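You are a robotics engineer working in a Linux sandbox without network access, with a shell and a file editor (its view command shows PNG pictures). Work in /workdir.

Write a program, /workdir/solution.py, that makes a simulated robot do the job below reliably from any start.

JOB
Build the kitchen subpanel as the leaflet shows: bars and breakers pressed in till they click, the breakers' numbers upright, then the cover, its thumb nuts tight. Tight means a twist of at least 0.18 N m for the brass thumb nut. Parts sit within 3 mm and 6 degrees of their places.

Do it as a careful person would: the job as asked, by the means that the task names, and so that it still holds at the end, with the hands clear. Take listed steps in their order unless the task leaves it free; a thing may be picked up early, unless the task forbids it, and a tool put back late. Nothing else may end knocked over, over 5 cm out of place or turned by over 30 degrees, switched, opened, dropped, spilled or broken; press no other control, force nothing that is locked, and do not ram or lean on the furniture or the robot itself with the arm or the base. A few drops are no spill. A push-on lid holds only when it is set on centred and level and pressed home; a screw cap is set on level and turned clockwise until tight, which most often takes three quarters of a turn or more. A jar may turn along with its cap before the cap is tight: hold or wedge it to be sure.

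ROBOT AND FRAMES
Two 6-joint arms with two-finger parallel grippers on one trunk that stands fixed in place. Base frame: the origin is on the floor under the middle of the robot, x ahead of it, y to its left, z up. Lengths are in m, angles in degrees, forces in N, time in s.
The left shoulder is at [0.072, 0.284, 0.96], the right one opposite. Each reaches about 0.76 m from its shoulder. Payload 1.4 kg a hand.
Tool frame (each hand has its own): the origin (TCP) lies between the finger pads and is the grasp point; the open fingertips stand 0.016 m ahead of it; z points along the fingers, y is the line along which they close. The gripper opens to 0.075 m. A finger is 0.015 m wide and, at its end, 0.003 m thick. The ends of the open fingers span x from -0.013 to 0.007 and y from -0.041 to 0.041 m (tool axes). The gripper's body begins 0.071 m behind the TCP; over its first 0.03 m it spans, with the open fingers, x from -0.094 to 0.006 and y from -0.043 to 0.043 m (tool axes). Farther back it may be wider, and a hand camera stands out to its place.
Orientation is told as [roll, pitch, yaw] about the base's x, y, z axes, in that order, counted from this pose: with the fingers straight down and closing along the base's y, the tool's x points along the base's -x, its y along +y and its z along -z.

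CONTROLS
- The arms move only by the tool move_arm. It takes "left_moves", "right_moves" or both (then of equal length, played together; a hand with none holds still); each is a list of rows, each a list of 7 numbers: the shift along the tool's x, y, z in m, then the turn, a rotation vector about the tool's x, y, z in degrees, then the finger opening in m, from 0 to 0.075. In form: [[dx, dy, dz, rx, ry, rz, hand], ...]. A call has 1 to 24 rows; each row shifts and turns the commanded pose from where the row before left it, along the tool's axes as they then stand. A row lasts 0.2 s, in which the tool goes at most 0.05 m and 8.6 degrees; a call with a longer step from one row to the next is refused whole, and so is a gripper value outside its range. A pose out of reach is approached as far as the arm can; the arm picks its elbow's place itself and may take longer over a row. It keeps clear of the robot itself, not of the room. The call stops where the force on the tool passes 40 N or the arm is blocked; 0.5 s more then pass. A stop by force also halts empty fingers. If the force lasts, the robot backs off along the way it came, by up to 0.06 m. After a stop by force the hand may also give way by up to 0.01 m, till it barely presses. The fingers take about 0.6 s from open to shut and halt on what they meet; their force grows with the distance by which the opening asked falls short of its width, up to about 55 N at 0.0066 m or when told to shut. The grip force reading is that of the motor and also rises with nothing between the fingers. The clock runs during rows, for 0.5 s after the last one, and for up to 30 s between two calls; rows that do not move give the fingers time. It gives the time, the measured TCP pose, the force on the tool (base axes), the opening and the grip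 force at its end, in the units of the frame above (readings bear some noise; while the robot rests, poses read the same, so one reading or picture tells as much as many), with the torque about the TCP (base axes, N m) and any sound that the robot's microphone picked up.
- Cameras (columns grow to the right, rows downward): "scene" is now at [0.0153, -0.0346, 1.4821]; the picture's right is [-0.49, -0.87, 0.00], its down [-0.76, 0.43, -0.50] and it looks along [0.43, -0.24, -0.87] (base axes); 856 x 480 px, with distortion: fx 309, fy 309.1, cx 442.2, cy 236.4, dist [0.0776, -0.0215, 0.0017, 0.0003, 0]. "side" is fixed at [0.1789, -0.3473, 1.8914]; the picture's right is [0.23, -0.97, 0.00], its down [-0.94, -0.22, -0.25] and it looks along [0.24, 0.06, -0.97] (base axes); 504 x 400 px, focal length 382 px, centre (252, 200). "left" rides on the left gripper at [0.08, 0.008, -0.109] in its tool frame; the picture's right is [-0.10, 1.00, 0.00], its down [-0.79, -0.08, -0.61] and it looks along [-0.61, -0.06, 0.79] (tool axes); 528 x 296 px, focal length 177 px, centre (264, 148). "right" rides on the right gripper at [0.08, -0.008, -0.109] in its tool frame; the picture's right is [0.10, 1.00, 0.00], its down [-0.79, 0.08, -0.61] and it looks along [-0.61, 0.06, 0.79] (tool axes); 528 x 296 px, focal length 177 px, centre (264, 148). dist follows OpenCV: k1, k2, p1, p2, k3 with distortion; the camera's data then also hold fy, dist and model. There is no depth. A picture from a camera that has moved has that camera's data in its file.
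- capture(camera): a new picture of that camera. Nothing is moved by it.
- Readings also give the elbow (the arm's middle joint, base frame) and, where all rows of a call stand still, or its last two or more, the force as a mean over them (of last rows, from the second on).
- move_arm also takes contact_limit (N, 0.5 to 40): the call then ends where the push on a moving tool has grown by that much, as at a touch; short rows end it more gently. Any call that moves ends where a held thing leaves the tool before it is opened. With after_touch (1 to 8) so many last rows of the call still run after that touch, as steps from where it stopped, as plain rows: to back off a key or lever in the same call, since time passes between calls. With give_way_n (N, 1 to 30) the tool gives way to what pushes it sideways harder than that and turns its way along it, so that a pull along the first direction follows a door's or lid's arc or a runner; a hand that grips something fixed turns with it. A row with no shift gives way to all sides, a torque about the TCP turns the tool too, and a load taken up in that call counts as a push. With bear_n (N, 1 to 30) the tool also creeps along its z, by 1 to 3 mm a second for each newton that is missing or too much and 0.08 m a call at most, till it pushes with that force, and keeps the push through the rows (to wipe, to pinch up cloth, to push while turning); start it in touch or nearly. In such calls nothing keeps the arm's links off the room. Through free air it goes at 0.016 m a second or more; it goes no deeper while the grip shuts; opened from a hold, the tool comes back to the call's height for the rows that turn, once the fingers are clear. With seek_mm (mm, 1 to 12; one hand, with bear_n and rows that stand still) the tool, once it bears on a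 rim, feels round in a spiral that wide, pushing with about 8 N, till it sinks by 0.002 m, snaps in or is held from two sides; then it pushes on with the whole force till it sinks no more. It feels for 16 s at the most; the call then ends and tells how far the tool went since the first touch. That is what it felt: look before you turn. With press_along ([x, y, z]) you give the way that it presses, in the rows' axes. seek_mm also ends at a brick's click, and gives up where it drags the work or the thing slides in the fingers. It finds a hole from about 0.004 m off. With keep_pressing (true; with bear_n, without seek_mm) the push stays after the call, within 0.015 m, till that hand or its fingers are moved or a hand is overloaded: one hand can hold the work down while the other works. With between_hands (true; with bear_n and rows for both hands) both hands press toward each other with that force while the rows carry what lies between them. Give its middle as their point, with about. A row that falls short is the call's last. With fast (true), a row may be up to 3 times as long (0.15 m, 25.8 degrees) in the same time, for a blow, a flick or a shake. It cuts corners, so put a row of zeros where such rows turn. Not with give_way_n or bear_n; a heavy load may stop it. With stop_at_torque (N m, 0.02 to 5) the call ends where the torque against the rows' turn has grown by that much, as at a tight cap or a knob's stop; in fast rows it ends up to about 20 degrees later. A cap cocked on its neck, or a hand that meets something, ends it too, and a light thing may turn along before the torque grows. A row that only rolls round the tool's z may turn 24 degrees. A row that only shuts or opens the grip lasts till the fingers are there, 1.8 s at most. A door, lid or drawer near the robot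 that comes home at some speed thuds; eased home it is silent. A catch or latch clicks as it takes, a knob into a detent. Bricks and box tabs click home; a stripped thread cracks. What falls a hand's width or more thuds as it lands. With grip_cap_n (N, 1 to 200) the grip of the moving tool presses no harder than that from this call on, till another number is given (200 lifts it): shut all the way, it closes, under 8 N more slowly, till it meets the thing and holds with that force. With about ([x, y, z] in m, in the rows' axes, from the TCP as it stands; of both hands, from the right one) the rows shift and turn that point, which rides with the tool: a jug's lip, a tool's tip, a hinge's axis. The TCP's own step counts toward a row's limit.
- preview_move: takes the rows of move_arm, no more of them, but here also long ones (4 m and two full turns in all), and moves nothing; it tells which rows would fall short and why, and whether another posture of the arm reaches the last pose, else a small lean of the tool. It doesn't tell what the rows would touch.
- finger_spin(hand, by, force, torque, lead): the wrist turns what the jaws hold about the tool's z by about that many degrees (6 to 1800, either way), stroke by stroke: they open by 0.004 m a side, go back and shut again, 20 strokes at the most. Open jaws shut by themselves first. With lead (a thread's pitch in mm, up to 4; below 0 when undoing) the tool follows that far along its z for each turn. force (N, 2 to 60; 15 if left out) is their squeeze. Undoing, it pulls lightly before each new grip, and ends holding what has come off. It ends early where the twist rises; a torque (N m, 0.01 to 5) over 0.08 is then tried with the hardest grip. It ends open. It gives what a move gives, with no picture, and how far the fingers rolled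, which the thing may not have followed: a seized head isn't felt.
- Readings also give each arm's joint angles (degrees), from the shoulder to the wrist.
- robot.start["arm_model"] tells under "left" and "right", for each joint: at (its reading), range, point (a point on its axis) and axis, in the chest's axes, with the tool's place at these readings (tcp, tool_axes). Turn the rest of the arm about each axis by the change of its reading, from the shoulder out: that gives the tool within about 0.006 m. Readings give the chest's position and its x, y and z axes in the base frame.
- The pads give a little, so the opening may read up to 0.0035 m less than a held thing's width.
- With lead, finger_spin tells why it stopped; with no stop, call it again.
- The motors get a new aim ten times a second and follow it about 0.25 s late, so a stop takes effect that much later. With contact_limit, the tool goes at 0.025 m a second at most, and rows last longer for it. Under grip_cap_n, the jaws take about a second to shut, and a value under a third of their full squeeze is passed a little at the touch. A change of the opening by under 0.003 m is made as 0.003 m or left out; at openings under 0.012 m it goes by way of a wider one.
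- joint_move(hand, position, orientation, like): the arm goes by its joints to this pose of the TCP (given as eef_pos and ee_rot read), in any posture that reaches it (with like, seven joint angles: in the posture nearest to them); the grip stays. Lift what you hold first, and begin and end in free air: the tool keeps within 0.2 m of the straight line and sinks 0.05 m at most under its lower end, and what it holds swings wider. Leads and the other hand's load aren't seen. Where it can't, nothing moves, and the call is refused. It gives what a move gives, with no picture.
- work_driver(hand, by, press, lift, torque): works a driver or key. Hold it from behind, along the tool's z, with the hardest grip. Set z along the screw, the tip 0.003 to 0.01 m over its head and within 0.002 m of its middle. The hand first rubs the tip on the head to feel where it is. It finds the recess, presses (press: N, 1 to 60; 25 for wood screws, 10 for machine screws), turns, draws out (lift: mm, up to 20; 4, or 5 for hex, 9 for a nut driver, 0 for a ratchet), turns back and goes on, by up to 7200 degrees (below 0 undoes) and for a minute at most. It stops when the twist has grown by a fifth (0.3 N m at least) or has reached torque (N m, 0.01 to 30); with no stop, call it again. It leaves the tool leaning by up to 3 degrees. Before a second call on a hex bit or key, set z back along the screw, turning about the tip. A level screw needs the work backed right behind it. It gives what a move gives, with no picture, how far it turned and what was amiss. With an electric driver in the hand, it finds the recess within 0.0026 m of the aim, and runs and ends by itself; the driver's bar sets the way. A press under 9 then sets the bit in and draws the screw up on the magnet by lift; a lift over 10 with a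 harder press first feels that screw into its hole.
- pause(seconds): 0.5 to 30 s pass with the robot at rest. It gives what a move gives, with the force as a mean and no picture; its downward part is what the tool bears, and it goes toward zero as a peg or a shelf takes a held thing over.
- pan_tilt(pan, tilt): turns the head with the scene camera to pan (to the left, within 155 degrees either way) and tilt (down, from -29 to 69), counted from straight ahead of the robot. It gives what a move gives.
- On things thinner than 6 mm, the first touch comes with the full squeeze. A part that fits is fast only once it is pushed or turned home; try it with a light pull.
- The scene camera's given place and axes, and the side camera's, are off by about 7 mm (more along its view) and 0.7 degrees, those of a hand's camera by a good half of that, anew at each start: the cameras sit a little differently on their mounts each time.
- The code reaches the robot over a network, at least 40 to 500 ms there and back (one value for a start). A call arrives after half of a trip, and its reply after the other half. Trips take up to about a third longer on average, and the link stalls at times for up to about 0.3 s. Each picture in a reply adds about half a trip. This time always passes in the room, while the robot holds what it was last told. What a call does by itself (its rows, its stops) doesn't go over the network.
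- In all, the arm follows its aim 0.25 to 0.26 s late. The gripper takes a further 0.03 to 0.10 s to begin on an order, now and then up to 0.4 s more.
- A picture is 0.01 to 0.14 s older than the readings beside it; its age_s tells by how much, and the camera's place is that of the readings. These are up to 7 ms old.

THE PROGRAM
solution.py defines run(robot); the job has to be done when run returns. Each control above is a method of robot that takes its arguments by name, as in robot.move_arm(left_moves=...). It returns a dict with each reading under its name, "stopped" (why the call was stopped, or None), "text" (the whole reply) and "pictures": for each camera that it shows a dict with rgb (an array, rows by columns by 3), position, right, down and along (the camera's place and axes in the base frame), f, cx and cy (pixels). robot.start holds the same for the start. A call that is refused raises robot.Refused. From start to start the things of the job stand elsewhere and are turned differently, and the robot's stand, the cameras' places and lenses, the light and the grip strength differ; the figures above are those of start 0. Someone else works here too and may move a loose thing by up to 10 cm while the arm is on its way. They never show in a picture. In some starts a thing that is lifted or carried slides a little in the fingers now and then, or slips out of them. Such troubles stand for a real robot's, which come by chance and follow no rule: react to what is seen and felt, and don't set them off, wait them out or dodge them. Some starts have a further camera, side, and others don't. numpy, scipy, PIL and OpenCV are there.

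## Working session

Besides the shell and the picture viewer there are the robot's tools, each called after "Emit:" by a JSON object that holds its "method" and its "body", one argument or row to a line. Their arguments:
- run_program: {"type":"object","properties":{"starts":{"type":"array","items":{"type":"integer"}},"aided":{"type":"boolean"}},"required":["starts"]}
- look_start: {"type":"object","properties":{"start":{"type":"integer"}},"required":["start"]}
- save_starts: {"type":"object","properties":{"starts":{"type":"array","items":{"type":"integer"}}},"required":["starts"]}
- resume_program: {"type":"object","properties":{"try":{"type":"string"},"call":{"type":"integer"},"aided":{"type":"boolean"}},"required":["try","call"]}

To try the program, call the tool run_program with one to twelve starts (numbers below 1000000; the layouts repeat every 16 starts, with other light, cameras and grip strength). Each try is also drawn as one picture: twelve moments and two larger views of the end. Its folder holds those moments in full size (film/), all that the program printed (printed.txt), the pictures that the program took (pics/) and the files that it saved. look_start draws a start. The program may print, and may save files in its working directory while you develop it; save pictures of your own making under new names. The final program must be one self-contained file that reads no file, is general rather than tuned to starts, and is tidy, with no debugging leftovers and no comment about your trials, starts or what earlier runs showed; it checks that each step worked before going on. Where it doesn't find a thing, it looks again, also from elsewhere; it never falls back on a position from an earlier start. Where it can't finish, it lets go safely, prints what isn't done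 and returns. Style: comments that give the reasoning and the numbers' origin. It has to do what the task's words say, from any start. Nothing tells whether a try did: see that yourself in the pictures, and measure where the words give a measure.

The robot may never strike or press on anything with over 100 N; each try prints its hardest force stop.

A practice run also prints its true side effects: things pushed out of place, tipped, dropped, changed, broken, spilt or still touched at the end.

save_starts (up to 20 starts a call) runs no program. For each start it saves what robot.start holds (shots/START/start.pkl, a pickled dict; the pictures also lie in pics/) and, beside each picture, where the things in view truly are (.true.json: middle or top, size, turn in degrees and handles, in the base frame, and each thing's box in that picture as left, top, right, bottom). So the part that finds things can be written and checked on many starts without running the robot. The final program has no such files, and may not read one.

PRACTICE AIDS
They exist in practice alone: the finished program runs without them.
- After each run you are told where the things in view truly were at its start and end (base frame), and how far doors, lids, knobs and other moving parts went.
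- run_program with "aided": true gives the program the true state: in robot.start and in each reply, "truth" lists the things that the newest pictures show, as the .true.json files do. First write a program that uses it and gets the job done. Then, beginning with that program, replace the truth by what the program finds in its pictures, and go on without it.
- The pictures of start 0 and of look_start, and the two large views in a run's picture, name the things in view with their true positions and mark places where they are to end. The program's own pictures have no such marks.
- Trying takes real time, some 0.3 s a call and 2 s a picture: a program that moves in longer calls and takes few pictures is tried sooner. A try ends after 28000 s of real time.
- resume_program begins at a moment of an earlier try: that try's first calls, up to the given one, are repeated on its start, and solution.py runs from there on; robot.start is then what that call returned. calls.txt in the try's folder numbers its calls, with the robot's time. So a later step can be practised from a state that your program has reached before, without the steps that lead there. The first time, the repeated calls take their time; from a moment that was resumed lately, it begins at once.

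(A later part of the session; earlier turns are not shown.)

```bash
cd /workdir; ls; wc -l src/*.py; cat src/kin.py src/cam.py src/shapes.py
```

```text
__pycache__
ba0.py
boxfits.pkl
boxfits2.pkl
boxfits3.pkl
brkviews.pkl
data
dev.py
fingers.pkl
fitbox.py
fitbrk.py
h1.npy
h2.npy
mkdata.py
mont.py
mounts.pkl
o1
o2
pics
runs
shots
solution.py
src
start0
t1.py
t2.py
t_kin.py
tdet.py
tplan.py
tri.pkl
up.py
v
vdet.py
zoom.py
  109 src/arm.py
   42 src/cam.py
  147 src/cell.py
  138 src/colours.py
  148 src/edges.py
   69 src/explore.py
   71 src/grips.py
   58 src/hand.py
  101 src/kin.py
   64 src/lab.py
   48 src/parts.py
  108 src/plan.py
  121 src/room.py
   87 src/search.py
  126 src/shapes.py
   18 src/tap.py
 1455 total
import functools

import numpy as np
import cv2
import scipy.linalg
from scipy.spatial.transform import Rotation

rad = np.radians


def rot(axis, angle):
    """Rotation matrix (or a stack of them) about axis 0, 1 or 2."""
    angle = np.asarray(angle, float)
    R = np.zeros(angle.shape + (3, 3))
    i, j = (axis + 1) % 3, (axis + 2) % 3
    R[..., axis, axis] = 1
    R[..., i, i] = R[..., j, j] = np.cos(angle)
    R[..., j, i] = np.sin(angle)
    R[..., i, j] = -np.sin(angle)
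    return R


def pose(p=(0, 0, 0), R=None):
    p = np.asarray(p, float)
    R = np.eye(3) if R is None else np.asarray(R, float)
    T = np.zeros(np.broadcast_shapes(p.shape[:-1], R.shape[:-2]) + (4, 4))
    T[..., :3, :3], T[..., :3, 3], T[..., 3, 3] = R, p, 1
    return T


def inv(T):
    Rt = np.swapaxes(T[..., :3, :3], -1, -2)
    return pose(-(Rt @ T[..., :3, 3:])[..., 0], Rt)


def apply(T, P):
    return np.asarray(P) @ np.swapaxes(T[..., :3, :3], -1, -2) + (T[:3, 3] if T.ndim == 2 else T[..., None, :3, 3])


def expm(v):
    return cv2.Rodrigues(np.asarray(v, float))[0]


def logm(R):
    return Rotation.from_matrix(R).as_rotvec()


def twist(v):
    return pose(v[:3], expm(v[3:6]))


DOWN = np.diag([-1.0, 1.0, -1.0])
BASE = {"left": np.array([0.06, 0.3, 0.96]), "right": np.array([0.06, -0.3, 0.96])}
SHOULDER, UPPER, FORE, WRIST, HAND, CRANK = 0.02, 0.264, (0.245, 0.06), 0.074, 0.1663, 0.044
LOW = rad([-148, -88, -88, -178, -88, -118])
HIGH = rad([148, 118, 85, -2, 88, 118])


def joints_of(hand, reading):
    q = np.asarray(reading, float)
    s = 1 if hand == "right" else -1
    return rad([s * q[0], q[1], q[3] - 90, q[4] - 90, -s * (q[5] - 90), -s * q[6]])


def chain(hand, a):
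    """Frames of the six joints and of the tool."""
    a = np.asarray(a, float)
    steps = [(BASE[hand], 2), ((SHOULDER, 0, 0), 1), ((0, 0, UPPER), 1), ((FORE[0], 0, FORE[1]), 1),
             ((0, 0, -WRIST), 0), ((0, 0, 0), 2)]
    T, out = np.eye(4), []
    for k, (p, axis) in enumerate(steps):
        T = T @ pose(p, rot(axis, a[..., k]))
        out.append(T)
    return out + [T @ pose((-CRANK, 0, -HAND), DOWN)]


def forward(hand, a):
    return chain(hand, a)[-1]


def inverse(hand, T):
    """Joint angles for tool poses, and the reach left over in m (below 0: out of reach)."""
    R = T[..., :3, :3] @ DOWN
    W = T[..., :3, 3] + R @ np.array([CRANK, 0, HAND]) - BASE[hand]
    a1 = np.arctan2(W[..., 1], W[..., 0])
    M = rot(2, -a1) @ R
    a5 = -np.arcsin(np.clip(M[..., 1, 2], -1, 1))
    phi = np.arctan2(M[..., 0, 2], M[..., 2, 2])
    a6 = np.arctan2(M[..., 1, 0], M[..., 1, 1])
    r = np.hypot(W[..., 0], W[..., 1]) - SHOULDER + WRIST * np.sin(phi)
    z = W[..., 2] + WRIST * np.cos(phi)
    fore, d = np.hypot(*FORE), np.hypot(r, z)
    bend = np.arccos(np.clip((d * d - UPPER ** 2 - fore ** 2) / (2 * UPPER * fore), -1, 1))
    a2 = np.arctan2(r, z) - np.arctan2(fore * np.sin(bend), UPPER + fore * np.cos(bend))
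    a3 = bend - np.arctan2(*FORE)
    return np.stack([a1, a2, a3, phi - a2 - a3, a5, a6], -1), UPPER + fore - d


def tool_pose(reply, hand):
    R = Rotation.from_euler("xyz", reply[hand + "_ee_rot"], degrees=True).as_matrix() @ DOWN
    return pose(reply[hand + "_eef_pos"], R)
from kin import *


class Camera:
    """A picture with its lens and its pose T (camera to base)."""

    def __init__(self, picture):
        self.rgb = picture["rgb"]
        u, _, v = np.linalg.svd(np.c_[picture["right"], picture["down"], picture["along"]])
        self.T = pose(picture["position"], u @ v)
        self.f = np.array([picture["f"], picture.get("fy", picture["f"])], float)
        self.c = np.array([picture["cx"], picture["cy"]], float) - 0.5
        self.dist = np.array(picture.get("dist", np.zeros(5)), float)
        self.h, self.w = self.rgb.shape[:2]
        self.image = self.rgb.astype(np.float32)
        self.hidden = np.zeros((self.h, self.w), np.float32)

    def pixels(self, Q):
        """Pixels of points given in the camera's own frame."""
        z = np.maximum(Q[..., 2], 1e-3)
        x, y = Q[..., 0] / z, Q[..., 1] / z
        if self.dist.any():
            k1, k2, p1, p2, k3 = self.dist.tolist()
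            r2 = np.minimum(x * x + y * y, 3.5)
            g = 1 + r2 * (k1 + r2 * (k2 + r2 * k3))
            x, y = x * g + 2 * p1 * x * y + p2 * (r2 + 2 * x * x), y * g + 2 * p2 * x * y + p1 * (r2 + 2 * y * y)
        return np.stack([x * float(self.f[0]) + float(self.c[0]), y * float(self.f[1]) + float(self.c[1])], -1)

    def project(self, P):
        return self.pixels(apply(inv(self.T), P))

    def rays(self, uv):
        """Directions in the base frame through pixels."""
        uv = np.asarray(uv, float)
        xy = (uv - self.c) / self.f
        if self.dist.any():
            xy = cv2.undistortPoints(xy.reshape(-1, 1, 2), np.eye(3), self.dist).reshape(uv.shape)
        return np.concatenate([xy, np.ones(uv.shape[:-1] + (1,))], -1) @ self.T[:3, :3].T

    def on_plane(self, uv, z):
        d = self.rays(uv)
        return self.T[:3, 3] + d * ((z - self.T[2, 3]) / np.minimum(d[..., 2], -1e-3))[..., None]
from cam import *

# Each paint's colour (RGB) on a top face and on a side face: medians over many pictures, scaled to one bench colour.
PAINT = dict(bench=((128, 107, 84), (70, 58, 45)), steel=((161, 159, 159), (82, 80, 79)), floor=((91, 90, 90), (45, 45, 45)),
             black=((82, 78, 77), (32, 29, 28)), body=((90, 86, 84), (38, 34, 30)), hole=((50, 45, 38), (25, 22, 20)),
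             red=((192, 82, 76), (84, 30, 24)), blue=((88, 120, 176), (36, 46, 68)), green=((104, 154, 106), (38, 59, 35)),
             white=((220, 213, 207), (99, 92, 84)), tin=((198, 194, 192), (105, 96, 87)), brass=((190, 151, 74), (74, 51, 21)),
             copper=((193, 115, 72), (58, 24, 11)), yellow=((227, 183, 58), (100, 80, 25)))
PAINTS = list(PAINT)
COLOURS = np.array(list(PAINT.values()), float)


def lit(paint, up):
    """The colour of a paint on faces whose normals point upward by so much."""
    return COLOURS[paint, 1] + (COLOURS[paint, 0] - COLOURS[paint, 1]) * np.maximum(up, 0)[:, None]


def block(paint, x, y, z, axis=-1):
    """A box by its spans in mm (one number: that far either way); with axis, the cylinder inside it."""
    spans = np.array([(-s, s) if np.isscalar(s) else sorted(s) for s in (x, y, z)]) / 1000
    return spans[:, 0], spans[:, 1], PAINTS.index(paint), axis


def disc(paint, x, y, r, z):
    return block(paint, (x - r, x + r), (y - r, y + r), z, 2)


def frame(paint, x, y, z, width):
    """Four blocks that make a rim with these outer spans."""
    (x0, x1), (y0, y1) = [(-s, s) if np.isscalar(s) else sorted(s) for s in (x, y)]
    return [block(paint, (x0, x0 + width), (y0, y1), z), block(paint, (x1 - width, x1), (y0, y1), z),
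            block(paint, (x0 + width, x1 - width), (y0, y0 + width), z),
            block(paint, (x0 + width, x1 - width), (y1 - width, y1), z)]


class Shape:
    """A rigid thing made of blocks, with points along the edges that a camera can see."""

    def __init__(self, blocks, step=0.003):
        self.lo, self.hi, self.paint, self.axis = (np.array(v) for v in zip(*blocks))
        self.low, self.high = self.lo.min(0), self.hi.max(0)
        points, tangents, across, owner = [], [], [], []
        for n, (lo, hi, _, axis) in enumerate(blocks):
            for k in range(3) if axis < 0 else [axis]:
                i, j = (k + 1) % 3, (k + 2) % 3
                I, J, K = np.eye(3)[[i, j, k]]
                if axis < 0:
                    count = int((hi[k] - lo[k]) / step + 0.25)
                    rows = [(a * I + b * J + (lo[k] + (hi[k] - lo[k]) * (m + 0.5) / count) * K, K, I)
                            for m in range(count) for a in (lo[i], hi[i]) for b in (lo[j], hi[j])]
                else:
                    r, mid = (hi[i] - lo[i]) / 2, (lo + hi) / 2 * (1 - K)
                    turns = np.linspace(0, 2 * np.pi, max(8, int(2 * np.pi * r / step)), endpoint=False)
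                    rows = [(mid + r * (np.cos(a) * I + np.sin(a) * J) + h * K, np.cos(a) * J - np.sin(a) * I, K)
                            for a in turns for h in ([lo[k], hi[k]] if hi[k] - lo[k] > 0.0012 else [hi[k]])]
                for p, t, u in rows:
                    points.append(p), tangents.append(t), across.append(u), owner.append(n)
        P, D, U = np.array(points), np.array(tangents), np.array(across)
        # An edge is real where the four quadrants around it are neither all filled nor one flat face of one paint.
        V = np.cross(D, U)
        q = np.array([self.paint_at(P + 4e-5 * (a * U + b * V)) for a, b in ((1, 1), (1, -1), (-1, -1), (-1, 1))])
        flat = ((q[0] == q[1]) & (q[2] == q[3])) | ((q[0] == q[3]) & (q[1] == q[2]))
        keep = ~flat & (q < 0).any(0)
        keep &= np.isin(np.arange(len(P)), np.unique(np.c_[P * 2000, np.abs(D) * 9].round(), axis=0, return_index=True)[1])
        self.points, self.tangents, self.owner = P[keep], D[keep], np.array(owner)[keep]

    def paint_at(self, P):
        out = np.full(len(P), -1)
        for lo, hi, paint, axis in zip(self.lo, self.hi, self.paint, self.axis):
            u = np.abs(2 * P - lo - hi) / (hi - lo)
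            inside = (u < 1).all(1)
            if axis >= 0:
                inside &= (u * u).sum(1) - u[:, axis] ** 2 < 1
            out[inside] = paint
        return out

    def edges(self, eye):
        """Edge points with their directions, and the outlines of upright cylinders as seen from eye."""
        P, D, owner = [self.points], [self.tangents], [self.owner]
        for n in np.nonzero((self.axis == 2) & (self.hi[:, 2] - self.lo[:, 2] > 0.004))[0]:
            lo, hi = self.lo[n], self.hi[n]
            mid, r = (lo + hi) / 2, (hi[0] - lo[0]) / 2
            d = eye[:2] - mid[:2]
            half = np.arccos(min(1.0, r / np.linalg.norm(d)))
            for a in np.arctan2(d[1], d[0]) + np.array([-half, half]):
                z = np.arange(lo[2] + 0.002, hi[2] - 0.001, 0.002)
                P.append(np.c_[np.tile(mid[:2] + r * np.array([np.cos(a), np.sin(a)]), (len(z), 1)), z])
                D.append(np.tile([0.0, 0, 1], (len(z), 1))), owner.append(np.full(len(z), n))
        return np.concatenate(P), np.concatenate(D), np.concatenate(owner)

    def cast(self, origin, rays):
        """Per ray: the distance to the first block, its paint and the normal there."""
        dist, paint, normal = np.full(len(rays), np.inf), np.full(len(rays), -1), np.zeros(rays.shape)
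        w = 1 / np.where(np.abs(rays) < 1e-9, 1e-9, rays)
        a, b = (self.low - origin) * w, (self.high - origin) * w
        near = np.nonzero(np.maximum(np.minimum(a, b).max(1), 0) < np.maximum(a, b).min(1))[0]
        if not len(near):
            return dist, paint, normal
        d, w = rays[near], w[near]
        a, b = (self.lo - origin)[:, None] * w, (self.hi - origin)[:, None] * w
        enter, leave = np.minimum(a, b), np.maximum(a, b)
        for n in np.nonzero(self.axis >= 0)[0]:
            ij = [k for k in range(3) if k != self.axis[n]]
            o, r = (origin - (self.lo[n] + self.hi[n]) / 2)[ij], (self.hi[n] - self.lo[n])[ij[0]] / 2
            A, B = (d[:, ij] ** 2).sum(1) + 1e-12, d[:, ij] @ o
            root = B * B - A * (o @ o - r * r)
            s = np.where(root > 0, np.sqrt(np.abs(root)), -1.0)
            enter[n][:, ij], leave[n][:, ij] = ((-B - s) / A)[:, None], ((-B + s) / A)[:, None]
        t = np.maximum(np.maximum(enter[..., 0], enter[..., 1]), enter[..., 2])
        t[(t > np.minimum(np.minimum(leave[..., 0], leave[..., 1]), leave[..., 2])) | (t < 0)] = np.inf
        first, rows = t.argmin(0), np.arange(len(near))
        face = enter[first, rows].argmax(1)
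        dist[near], paint[near] = t[first, rows], self.paint[first]
        normal[near, face] = -np.sign(d[rows, face])
        return dist, paint, normal


def cast(origin, rays, things, bench):
    """Casts rays into (shape, pose) pairs on the bench: distance, paint, upward part of the normal, index of the thing."""
    dist = np.where(rays[:, 2] < 0, (bench - 0.002 - origin[2]) / np.minimum(rays[:, 2], -1e-9), 9.0)
    paint, up, which = np.zeros(len(rays), int), np.ones(len(rays)), np.full(len(rays), -1)
    for k, (shape, T) in enumerate(things):
        t, p, n = shape.cast((origin - T[:3, 3]) @ T[:3, :3], rays @ T[:3, :3])
        hit = t < dist
        dist[hit], paint[hit], up[hit], which[hit] = t[hit], p[hit], n[hit] @ T[2, :3], k
    return dist, paint, up, which
```

```bash
cd /workdir; cat src/edges.py src/hand.py src/parts.py
```

```text
from shapes import *


def sample(image, uv):
    """Bilinear samples of an image at pixel positions."""
    flat = np.asarray(uv, np.float32).reshape(-1, 2)
    padded = np.zeros(((len(flat) // 1024 + 1) * 1024, 2), np.float32)
    padded[:len(flat)] = flat
    out = cv2.remap(image, padded.reshape(-1, 1024, 2), None, cv2.INTER_LINEAR, borderMode=cv2.BORDER_REPLICATE)
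    return out.reshape(len(padded), -1)[:len(flat)].reshape(uv.shape[:-1] + image.shape[2:])


class Edges:
    """The visible edge points of some of the things in a picture, and how they move with the poses."""

    def __init__(self, cam, things, tracked, bench):
        eye, found = cam.T[:3, 3], []
        for k in tracked:
            shape, T = things[k]
            P, D, owner = shape.edges(apply(inv(T), eye))
            found.append((P, apply(T, P), D @ T[:3, :3].T, np.full(len(P), k), owner))
        P, X, D, which, owner = (np.concatenate(v) for v in zip(*found))
        Q = apply(inv(cam.T), X)
        uv = cam.pixels(Q)
        t = cam.project(X + 0.001 * D) - uv
        length = np.linalg.norm(t, axis=1) + 1e-9
        ok = (Q[:, 2] > 0.03) & (uv > 3).all(1) & (uv < (cam.w - 4, cam.h - 4)).all(1)
        ok &= length > 0.3 * 0.001 * cam.f[0] / np.maximum(Q[:, 2], 0.03)
        ok[ok] = sample(cam.hidden, uv[ok]) == 0
        rays = X[ok] - eye
        reach = np.linalg.norm(rays, axis=1)
        ok[ok] = cast(eye, rays / reach[:, None], things, bench)[0] > reach - 0.0008
        self.cam, self.things = cam, things
        self.P, self.Q, self.uv, self.which, self.owner = P[ok], Q[ok], uv[ok], which[ok], owner[ok]
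        self.tangent = t[ok] / length[ok, None]
        self.normal = self.tangent[:, ::-1] * (-1, 1)
        self.count = len(self.uv)
        if self.count:
            sides, paints = [], []
            for s in (-0.6, 0.6):
                _, paint, up, _ = cast(eye, cam.rays(self.uv + s * self.normal), things, bench)
                sides.append(lit(paint, up)), paints.append(paint)
            self.paints, self.sides = np.array(paints).T, np.stack(sides, 1)
            # Light changes a face's brightness by a third or so, its hue hardly: trust the hue part of a contrast more.
            contrast = sides[1] - sides[0]
            grey = contrast.mean(1, keepdims=True)
            doubt = 0.3 * np.hypot(sides[0].mean(1), sides[1].mean(1))[:, None]
            trust = grey ** 2 / (grey ** 2 + doubt ** 2)
            expected = 2.5 * (contrast - grey) + grey * trust
            size = np.linalg.norm(expected, axis=1, keepdims=True) + 1e-6
            self.expected, self.sure = expected / size, (size ** 2 / (size ** 2 + 15 ** 2))[:, 0]

    def slopes(self, moved):
        """Pixels across each edge per twist: six columns for the camera, then six for each moved thing."""
        g = np.stack([((self.cam.pixels(self.Q + 1e-5 * e) - self.uv) * self.normal).sum(1) / 1e-5 for e in np.eye(3)], 1)
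        columns = [-g, -np.cross(self.Q, g)]
        for k in moved:
            h = g @ (self.cam.T[:3, :3].T @ self.things[k][1][:3, :3]) * (self.which == k)[:, None]
            columns += [h, np.cross(self.P, h)]
        return np.concatenate(columns, 1)

    def responses(self, reach):
        """How much the picture looks like each edge at half-pixel steps across it."""
        s = np.arange(-2 * reach - 2, 2 * reach + 3) / 2
        at = self.uv[:, None] + s[:, None] * self.normal[:, None]
        lines = [sample(self.cam.image, at + k * self.tangent[:, None]) for k in (-1.2, 0, 1.2)]
        profile = sum(lines) / 3
        g = (profile[:, 3:-1] - profile[:, 1:-3]) * 0.6 + (profile[:, 4:] - profile[:, :-4]) * 0.2
        lengthwise = np.linalg.norm((lines[2] - lines[0])[:, 2:-2], axis=2) / 2.4
        g = 2 * g - g.mean(2, keepdims=True)
        size = np.linalg.norm(g, axis=2)
        signed = np.maximum((g * self.expected[:, None]).sum(2), 0)
        strength = self.sure[:, None] * signed + (1 - self.sure[:, None]) * 0.7 * size
        strength *= size ** 2 / (size ** 2 + 3 * lengthwise ** 2 + 1)
        outside = (at < 0).any(2) | (at > (self.cam.w - 1, self.cam.h - 1)).any(2) | (sample(self.cam.hidden, at) > 0)
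        strength[outside[:, 2:-2]] = 0
        return strength

    def peaks(self, reach):
        """Per edge: the offset (pixels) of the best nearby response, and a weight from 0 to 1 for its clearness."""
        r = self.responses(reach + 1)
        mid = r[:, 1:-1]
        s = (np.arange(mid.shape[1]) - (mid.shape[1] - 1) / 2) / 2
        score = np.where((mid >= r[:, :-2]) & (mid > r[:, 2:]), mid / (mid + 12) * np.exp(-0.5 * (s / (0.6 * reach)) ** 2), 0)
        k, rows = score.argmax(1), np.arange(self.count)
        a, b, c = r[rows, k], r[rows, k + 1], r[rows, k + 2]
        offset = s[k] + 0.25 * (a - c) / np.minimum(a - 2 * b + c, -1e-6)
        good = score[rows, k] > 0
        return np.where(good, offset, 0), good * b * b / (b * b + 8 ** 2)


def search(table, slopes, mean, root, rng):
    """The twist mean + root @ z, z standard normal, that puts the edges on the best responses."""
    table = table / (table + 10)
    peak = np.maximum(table - cv2.blur(table, (13, 1)), 0)
    gain = 1 / np.sqrt(len(table)) * 6
    A, b, rows = (2 * slopes @ root).T.astype(np.float32), 2 * slopes @ mean + (table.shape[1] - 1) / 2, np.arange(len(table))
    pixels = np.sqrt((A ** 2).mean(1)) / 2 + 1e-6
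    # Directions that move the edges alike are mixed, so that the steps stay even in the picture.
    spread, axes = np.linalg.eigh(A @ A.T / 4 / len(table))
    z = np.r_[np.zeros((1, len(pixels))), rng.normal(size=(3000, len(pixels)))]
    for blur in (3.0, 2.2, 1.6, 1.2, 0.8, 0.6, 0.4):
        smooth = np.pad(cv2.GaussianBlur(peak, (0, 1), blur * 1.5) * (1 + blur), ((0, 0), (1, 1)))
        cells = np.clip(z.astype(np.float32) @ A + (b + 1.5).astype(np.float32), 0, smooth.shape[1] - 1).astype(np.int32)
        score = gain * smooth.ravel()[cells + rows * smooth.shape[1]].sum(1) - 0.5 * (z * z).sum(1)
        best = z[np.argsort(-score)[:60]]
        steps = rng.normal(size=(1200, len(pixels))) * np.minimum(0.4 * blur / np.sqrt(np.abs(spread) + 1e-9), 0.3) @ axes.T
        z = np.r_[best, np.tile(best, (20, 1)) + steps]
    return mean + root @ best[0]


class Fit:
    """Moves the camera and the moved things (indices) till the tracked things' edges lie on the picture's.

    root: the prior's spread; the twists of camera and things are root @ z with z standard normal."""

    def __init__(self, cam, things, tracked, moved, root, bench, wide=True):
        rng = np.random.default_rng(0)
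        start, self.things = (cam.T, list(things)), list(things)
        self.x, self.count, self.share = np.zeros(len(root)), 0, np.zeros(len(things))
        self.spread = root @ root.T
        for stage, reach in enumerate(([None, None] if wide else [3]) + [2, 2, 1.5]):
            e = Edges(cam, self.things, tracked, bench)
            if e.count < 8:
                break
            J = e.slopes(moved)
            if reach is None:
                some = rng.permutation(e.count)[:500]
                width = int(np.clip(3 * np.percentile(np.linalg.norm(J @ root, axis=1), 80), 3, 30))
                if stage == 1 and np.abs(J @ self.x).max() < 4:
                    continue
                self.x = self.x + search(e.responses(width)[some].astype(np.float32), J[some], -self.x, root, rng)
            else:
                offset, clear = e.peaks(reach)
                A, b, x = J @ root, offset + J @ self.x, self.x
                for scale in (0.5 * reach, 0.35 * reach, 0.3 * reach):
                    miss = b - J @ x
                    w = clear / (1 + (miss / scale) ** 2) ** 2
                    # Neighbouring points share their errors: count each as good to one pixel only.
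                    H = A.T @ (A * w[:, None]) + np.eye(A.shape[1])
                    x = root @ np.linalg.solve(H, A.T @ (w * b))
                self.x, self.spread, self.count, self.edges = x, root @ np.linalg.solve(H, root.T), e.count, e
                self.miss, self.weight = b - J @ x, w
                hit = clear * (np.abs(self.miss) < 1)
                self.share = np.bincount(e.which, hit, len(things)) / np.maximum(np.bincount(e.which, minlength=len(things)), 1)
            cam.T = start[0] @ twist(self.x[:6])
            for n, k in enumerate(moved):
                self.things[k] = (things[k][0], things[k][1] @ twist(self.x[6 * n + 6:6 * n + 12]))
from edges import *

# A finger from tip to root: z, its x span and its thickness (tool axes, m), measured in pictures of the gripper.
FINGER = np.array([(16, -6, 5.5, 2.6), (5, -15.5, 6, 4.4), (-10, -29, 6, 7.8), (-25, -42, 6, 12.8), (-45, -62, 6, 22),
                   (-58, -80, 6, 29), (-72, -94, 6, 29)]) / 1000
# A finger's outline as its own camera sees it: up the inner edge, over the tip, down the outer edge (x, y from the pad, z).
OUTLINE = np.array([(-42.2, 1.8, -25), (-28.7, 0.8, -10), (-15.4, 0, 5), (-5.8, 0, 15), (4.4, 0.2, 16), (5.5, 2.5, 15.5),
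                    (5.6, 4.3, 6), (4.6, 7.3, -8), (5.8, 12.6, -25)]) / 1000


def mount(hand):
    """The hand camera's nominal pose in the tool frame."""
    s = 1 if hand == "right" else -1
    u, _, v = np.linalg.svd([[0.0975 * s, -0.787, -0.6093], [0.9952, 0.077 * s, 0.0597 * s], [0, -0.612, 0.7908]])
    return pose((0.08, -0.008 * s, -0.109), u @ v)


def hide_gripper(cam, to_tool, width):
    """Marks the pixels that the gripper covers in its own camera's picture."""
    mask, back = np.zeros((cam.h, cam.w), np.uint8), inv(to_tool)
    solids = [[(x, y, z) for x in (-0.094, 0.006) for y in (-0.045, 0.045) for z in (-0.068, -0.1)],
              [(x, y, z) for x in (-0.094, 0.006) for y in (-width / 2 - 0.029, 0.047 - width / 2) for z in (-0.058, -0.072)]]
    for side in (-1, 1):
        rings = [[(x, side * (width / 2 + y), z) for x in (x0, x1) for y in (0, thick)] for z, x0, x1, thick in FINGER]
        solids += [a + b for a, b in zip(rings, rings[1:])]
    for corners in solids:
        cv2.fillConvexPoly(mask, cv2.convexHull(cam.pixels(apply(back, corners)).round().astype(np.int32)), 1)
    mask[235:] = 1
    cam.hidden = cv2.dilate(mask, np.ones((5, 5), np.uint8)).astype(np.float32)


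def true_mount(hand, cams, width):
    """The camera's true pose in the tool frame. The fingers are what stays put and dark over its pictures."""
    grey = np.sort([cam.rgb.mean(2, dtype=np.float32) for cam in cams], 0)[len(cams) // 2:].mean(0)
    along = np.array([np.linspace(a, b, 11) for a, b in zip(OUTLINE, OUTLINE[1:])]) + (0, width / 2, 0)
    P, ahead = along[:, 1::2].reshape(-1, 3), along[:, 2::2].reshape(-1, 3)
    P, tangent = np.r_[P, P * (1, -1, 1)], np.r_[ahead - P, (P - ahead) * (1, -1, 1)] * 0.01
    nominal, x, spread = mount(hand), np.zeros(6), np.array([0.004] * 3 + [0.003] * 3)

    def pixels(points, x):
        return cams[0].pixels(apply(inv(nominal @ twist(x)), points))

    normal = (pixels(P + tangent, x) - pixels(P, x))[:, ::-1] * (1, -1)
    normal /= np.linalg.norm(normal, axis=1, keepdims=True)
    # First the best of all shifts up to 13 mm, on a blurred picture; then least squares on the sharp one.
    shifts = np.stack(np.meshgrid(*[np.arange(-9, 10) * 0.0015] * 3), -1).reshape(-1, 1, 3)
    uv, soft = cams[0].pixels(apply(inv(nominal), P) - shifts), cv2.GaussianBlur(np.log(grey + 20), (0, 0), 1.2)
    x[:3] = shifts[np.tanh(3 * (sample(soft, uv + 1.5 * normal) - sample(soft, uv - 1.5 * normal))).sum(1).argmax(), 0]
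    for reach in (3, 2, 2, 2):
        uv, s = pixels(P, x), np.arange(-reach, reach + 0.1, 0.25)
        at = uv[:, None] + s[:, None] * normal[:, None]
        rise = sample(grey, at + 0.7 * normal[:, None]) - sample(grey, at - 0.7 * normal[:, None])
        top = np.maximum(rise - 0.5 * rise.max(1, keepdims=True), 0)
        miss = (top * s).sum(1) / (top.sum(1) + 1e-9)
        w = np.clip(rise.max(1) / 20, 0, 1) ** 2 / (0.5 ** 2 + miss ** 2)
        J = np.array([((pixels(P, x + 1e-5 * e) - uv) * normal).sum(1) / 1e-5 for e in np.eye(6)]).T
        x += np.linalg.solve(J.T @ (J * w[:, None]) + np.diag(spread ** -2), J.T @ (w * miss) - x / spread ** 2)
    return nominal @ twist(x)
from hand import *

# The box, measured in close pictures (mm). Its frame: middle of its foot, x away from the robot, y to the left.
PITCH, TRAY_FLOOR, POCKET_FLOOR, RIM = 25.4, 14, 22, 62
STUDS = [(x, y) for x in (82, -82) for y in (132, -132)]
POCKETS = [(68, 0, 50), (-68, 58, 35), (-68, -58, 35)]  # middle, and half the length of its bar


def box_blocks():
    blocks = frame("steel", 100, 150, (0, RIM), 3)
    blocks += [block("floor", 97, 147, (0, 3)), block("black", 43, 131.6, (3, TRAY_FLOOR))]
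    blocks += frame("black", 43, 131.6, (TRAY_FLOOR, 17.5), 4.4) + frame("black", 43, 131.6, (17.5, 20.3), 0.6)
    for x, y in STUDS:
        sx, sy = np.sign(x), np.sign(y)
        blocks += [block("steel", (67 * sx, 97 * sx), (117 * sy, 147 * sy), (RIM - 2, RIM)), disc("tin", x, y, 2.8, (RIM, 78))]
    for x, y, half in POCKETS:
        xs, ys = (x - 10.8, x + 10.8), (y - half - 4, y + half + 4)
        blocks += [block("black", xs, ys, (3, POCKET_FLOOR))]
        blocks += frame("black", xs, ys, (POCKET_FLOOR, 24.5), 3.3) + frame("black", xs, ys, (24.5, 27.5), 0.6)
    blocks += [block("copper", (3.8, 24.2), 125.4, (TRAY_FLOOR, TRAY_FLOOR + 0.3))]
    return blocks + [block("copper", 22.5, (y - 0.8, y + 0.8), (TRAY_FLOOR, 26.7)) for y in (np.arange(10) - 4.5) * PITCH]


BOX = Shape(box_blocks(), 0.004)


def breaker_blocks(paint, poles):
    """A breaker in its own frame: middle of its foot, x from the toggle towards the number."""
    half, toggle = poles * PITCH / 2 - 0.4, 5.3 + (poles - 1) * PITCH / 2
    return [block("body", 38, half, (0, 44.3)), block(paint, 20, half, (44.3, 60.3)),
            block("black", (-12.8, -5.6), toggle, (60.3, 68.3))] + [
        disc("brass", -29, (k - (poles - 1) / 2) * PITCH, 3.5, (44.3, 44.8)) for k in range(poles)]


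def bar_blocks(paint, half):
    return [block("black", 7, half, (0, 7)), block(paint, 7, half, (7, 23))]


def cover_blocks():
    blocks = [block("steel", (22.3 * s, 100 * s), 150, (0, 2)) for s in (-1, 1)]
    blocks += [block("steel", 22.3, (128.7 * s, 150 * s), (0, 2)) for s in (-1, 1)]
    blocks += [block("body", (34.5 * s, 45.5 * s), 24.5, (2, 19.5)) for s in (-1, 1)]
    blocks += [block("yellow", (58, 88), 55, (2, 2.1)), block("white", (-88, -58), 55, (2, 2.1))]
    return blocks + [disc("bench", x, y, 3.8, (2, 2.1)) for x, y in STUDS]


def nut_blocks():
    return [disc("brass", 0, 0, 13, (0, 15)), disc("hole", 0, 0, 2.7, (15, 15.1))]
```

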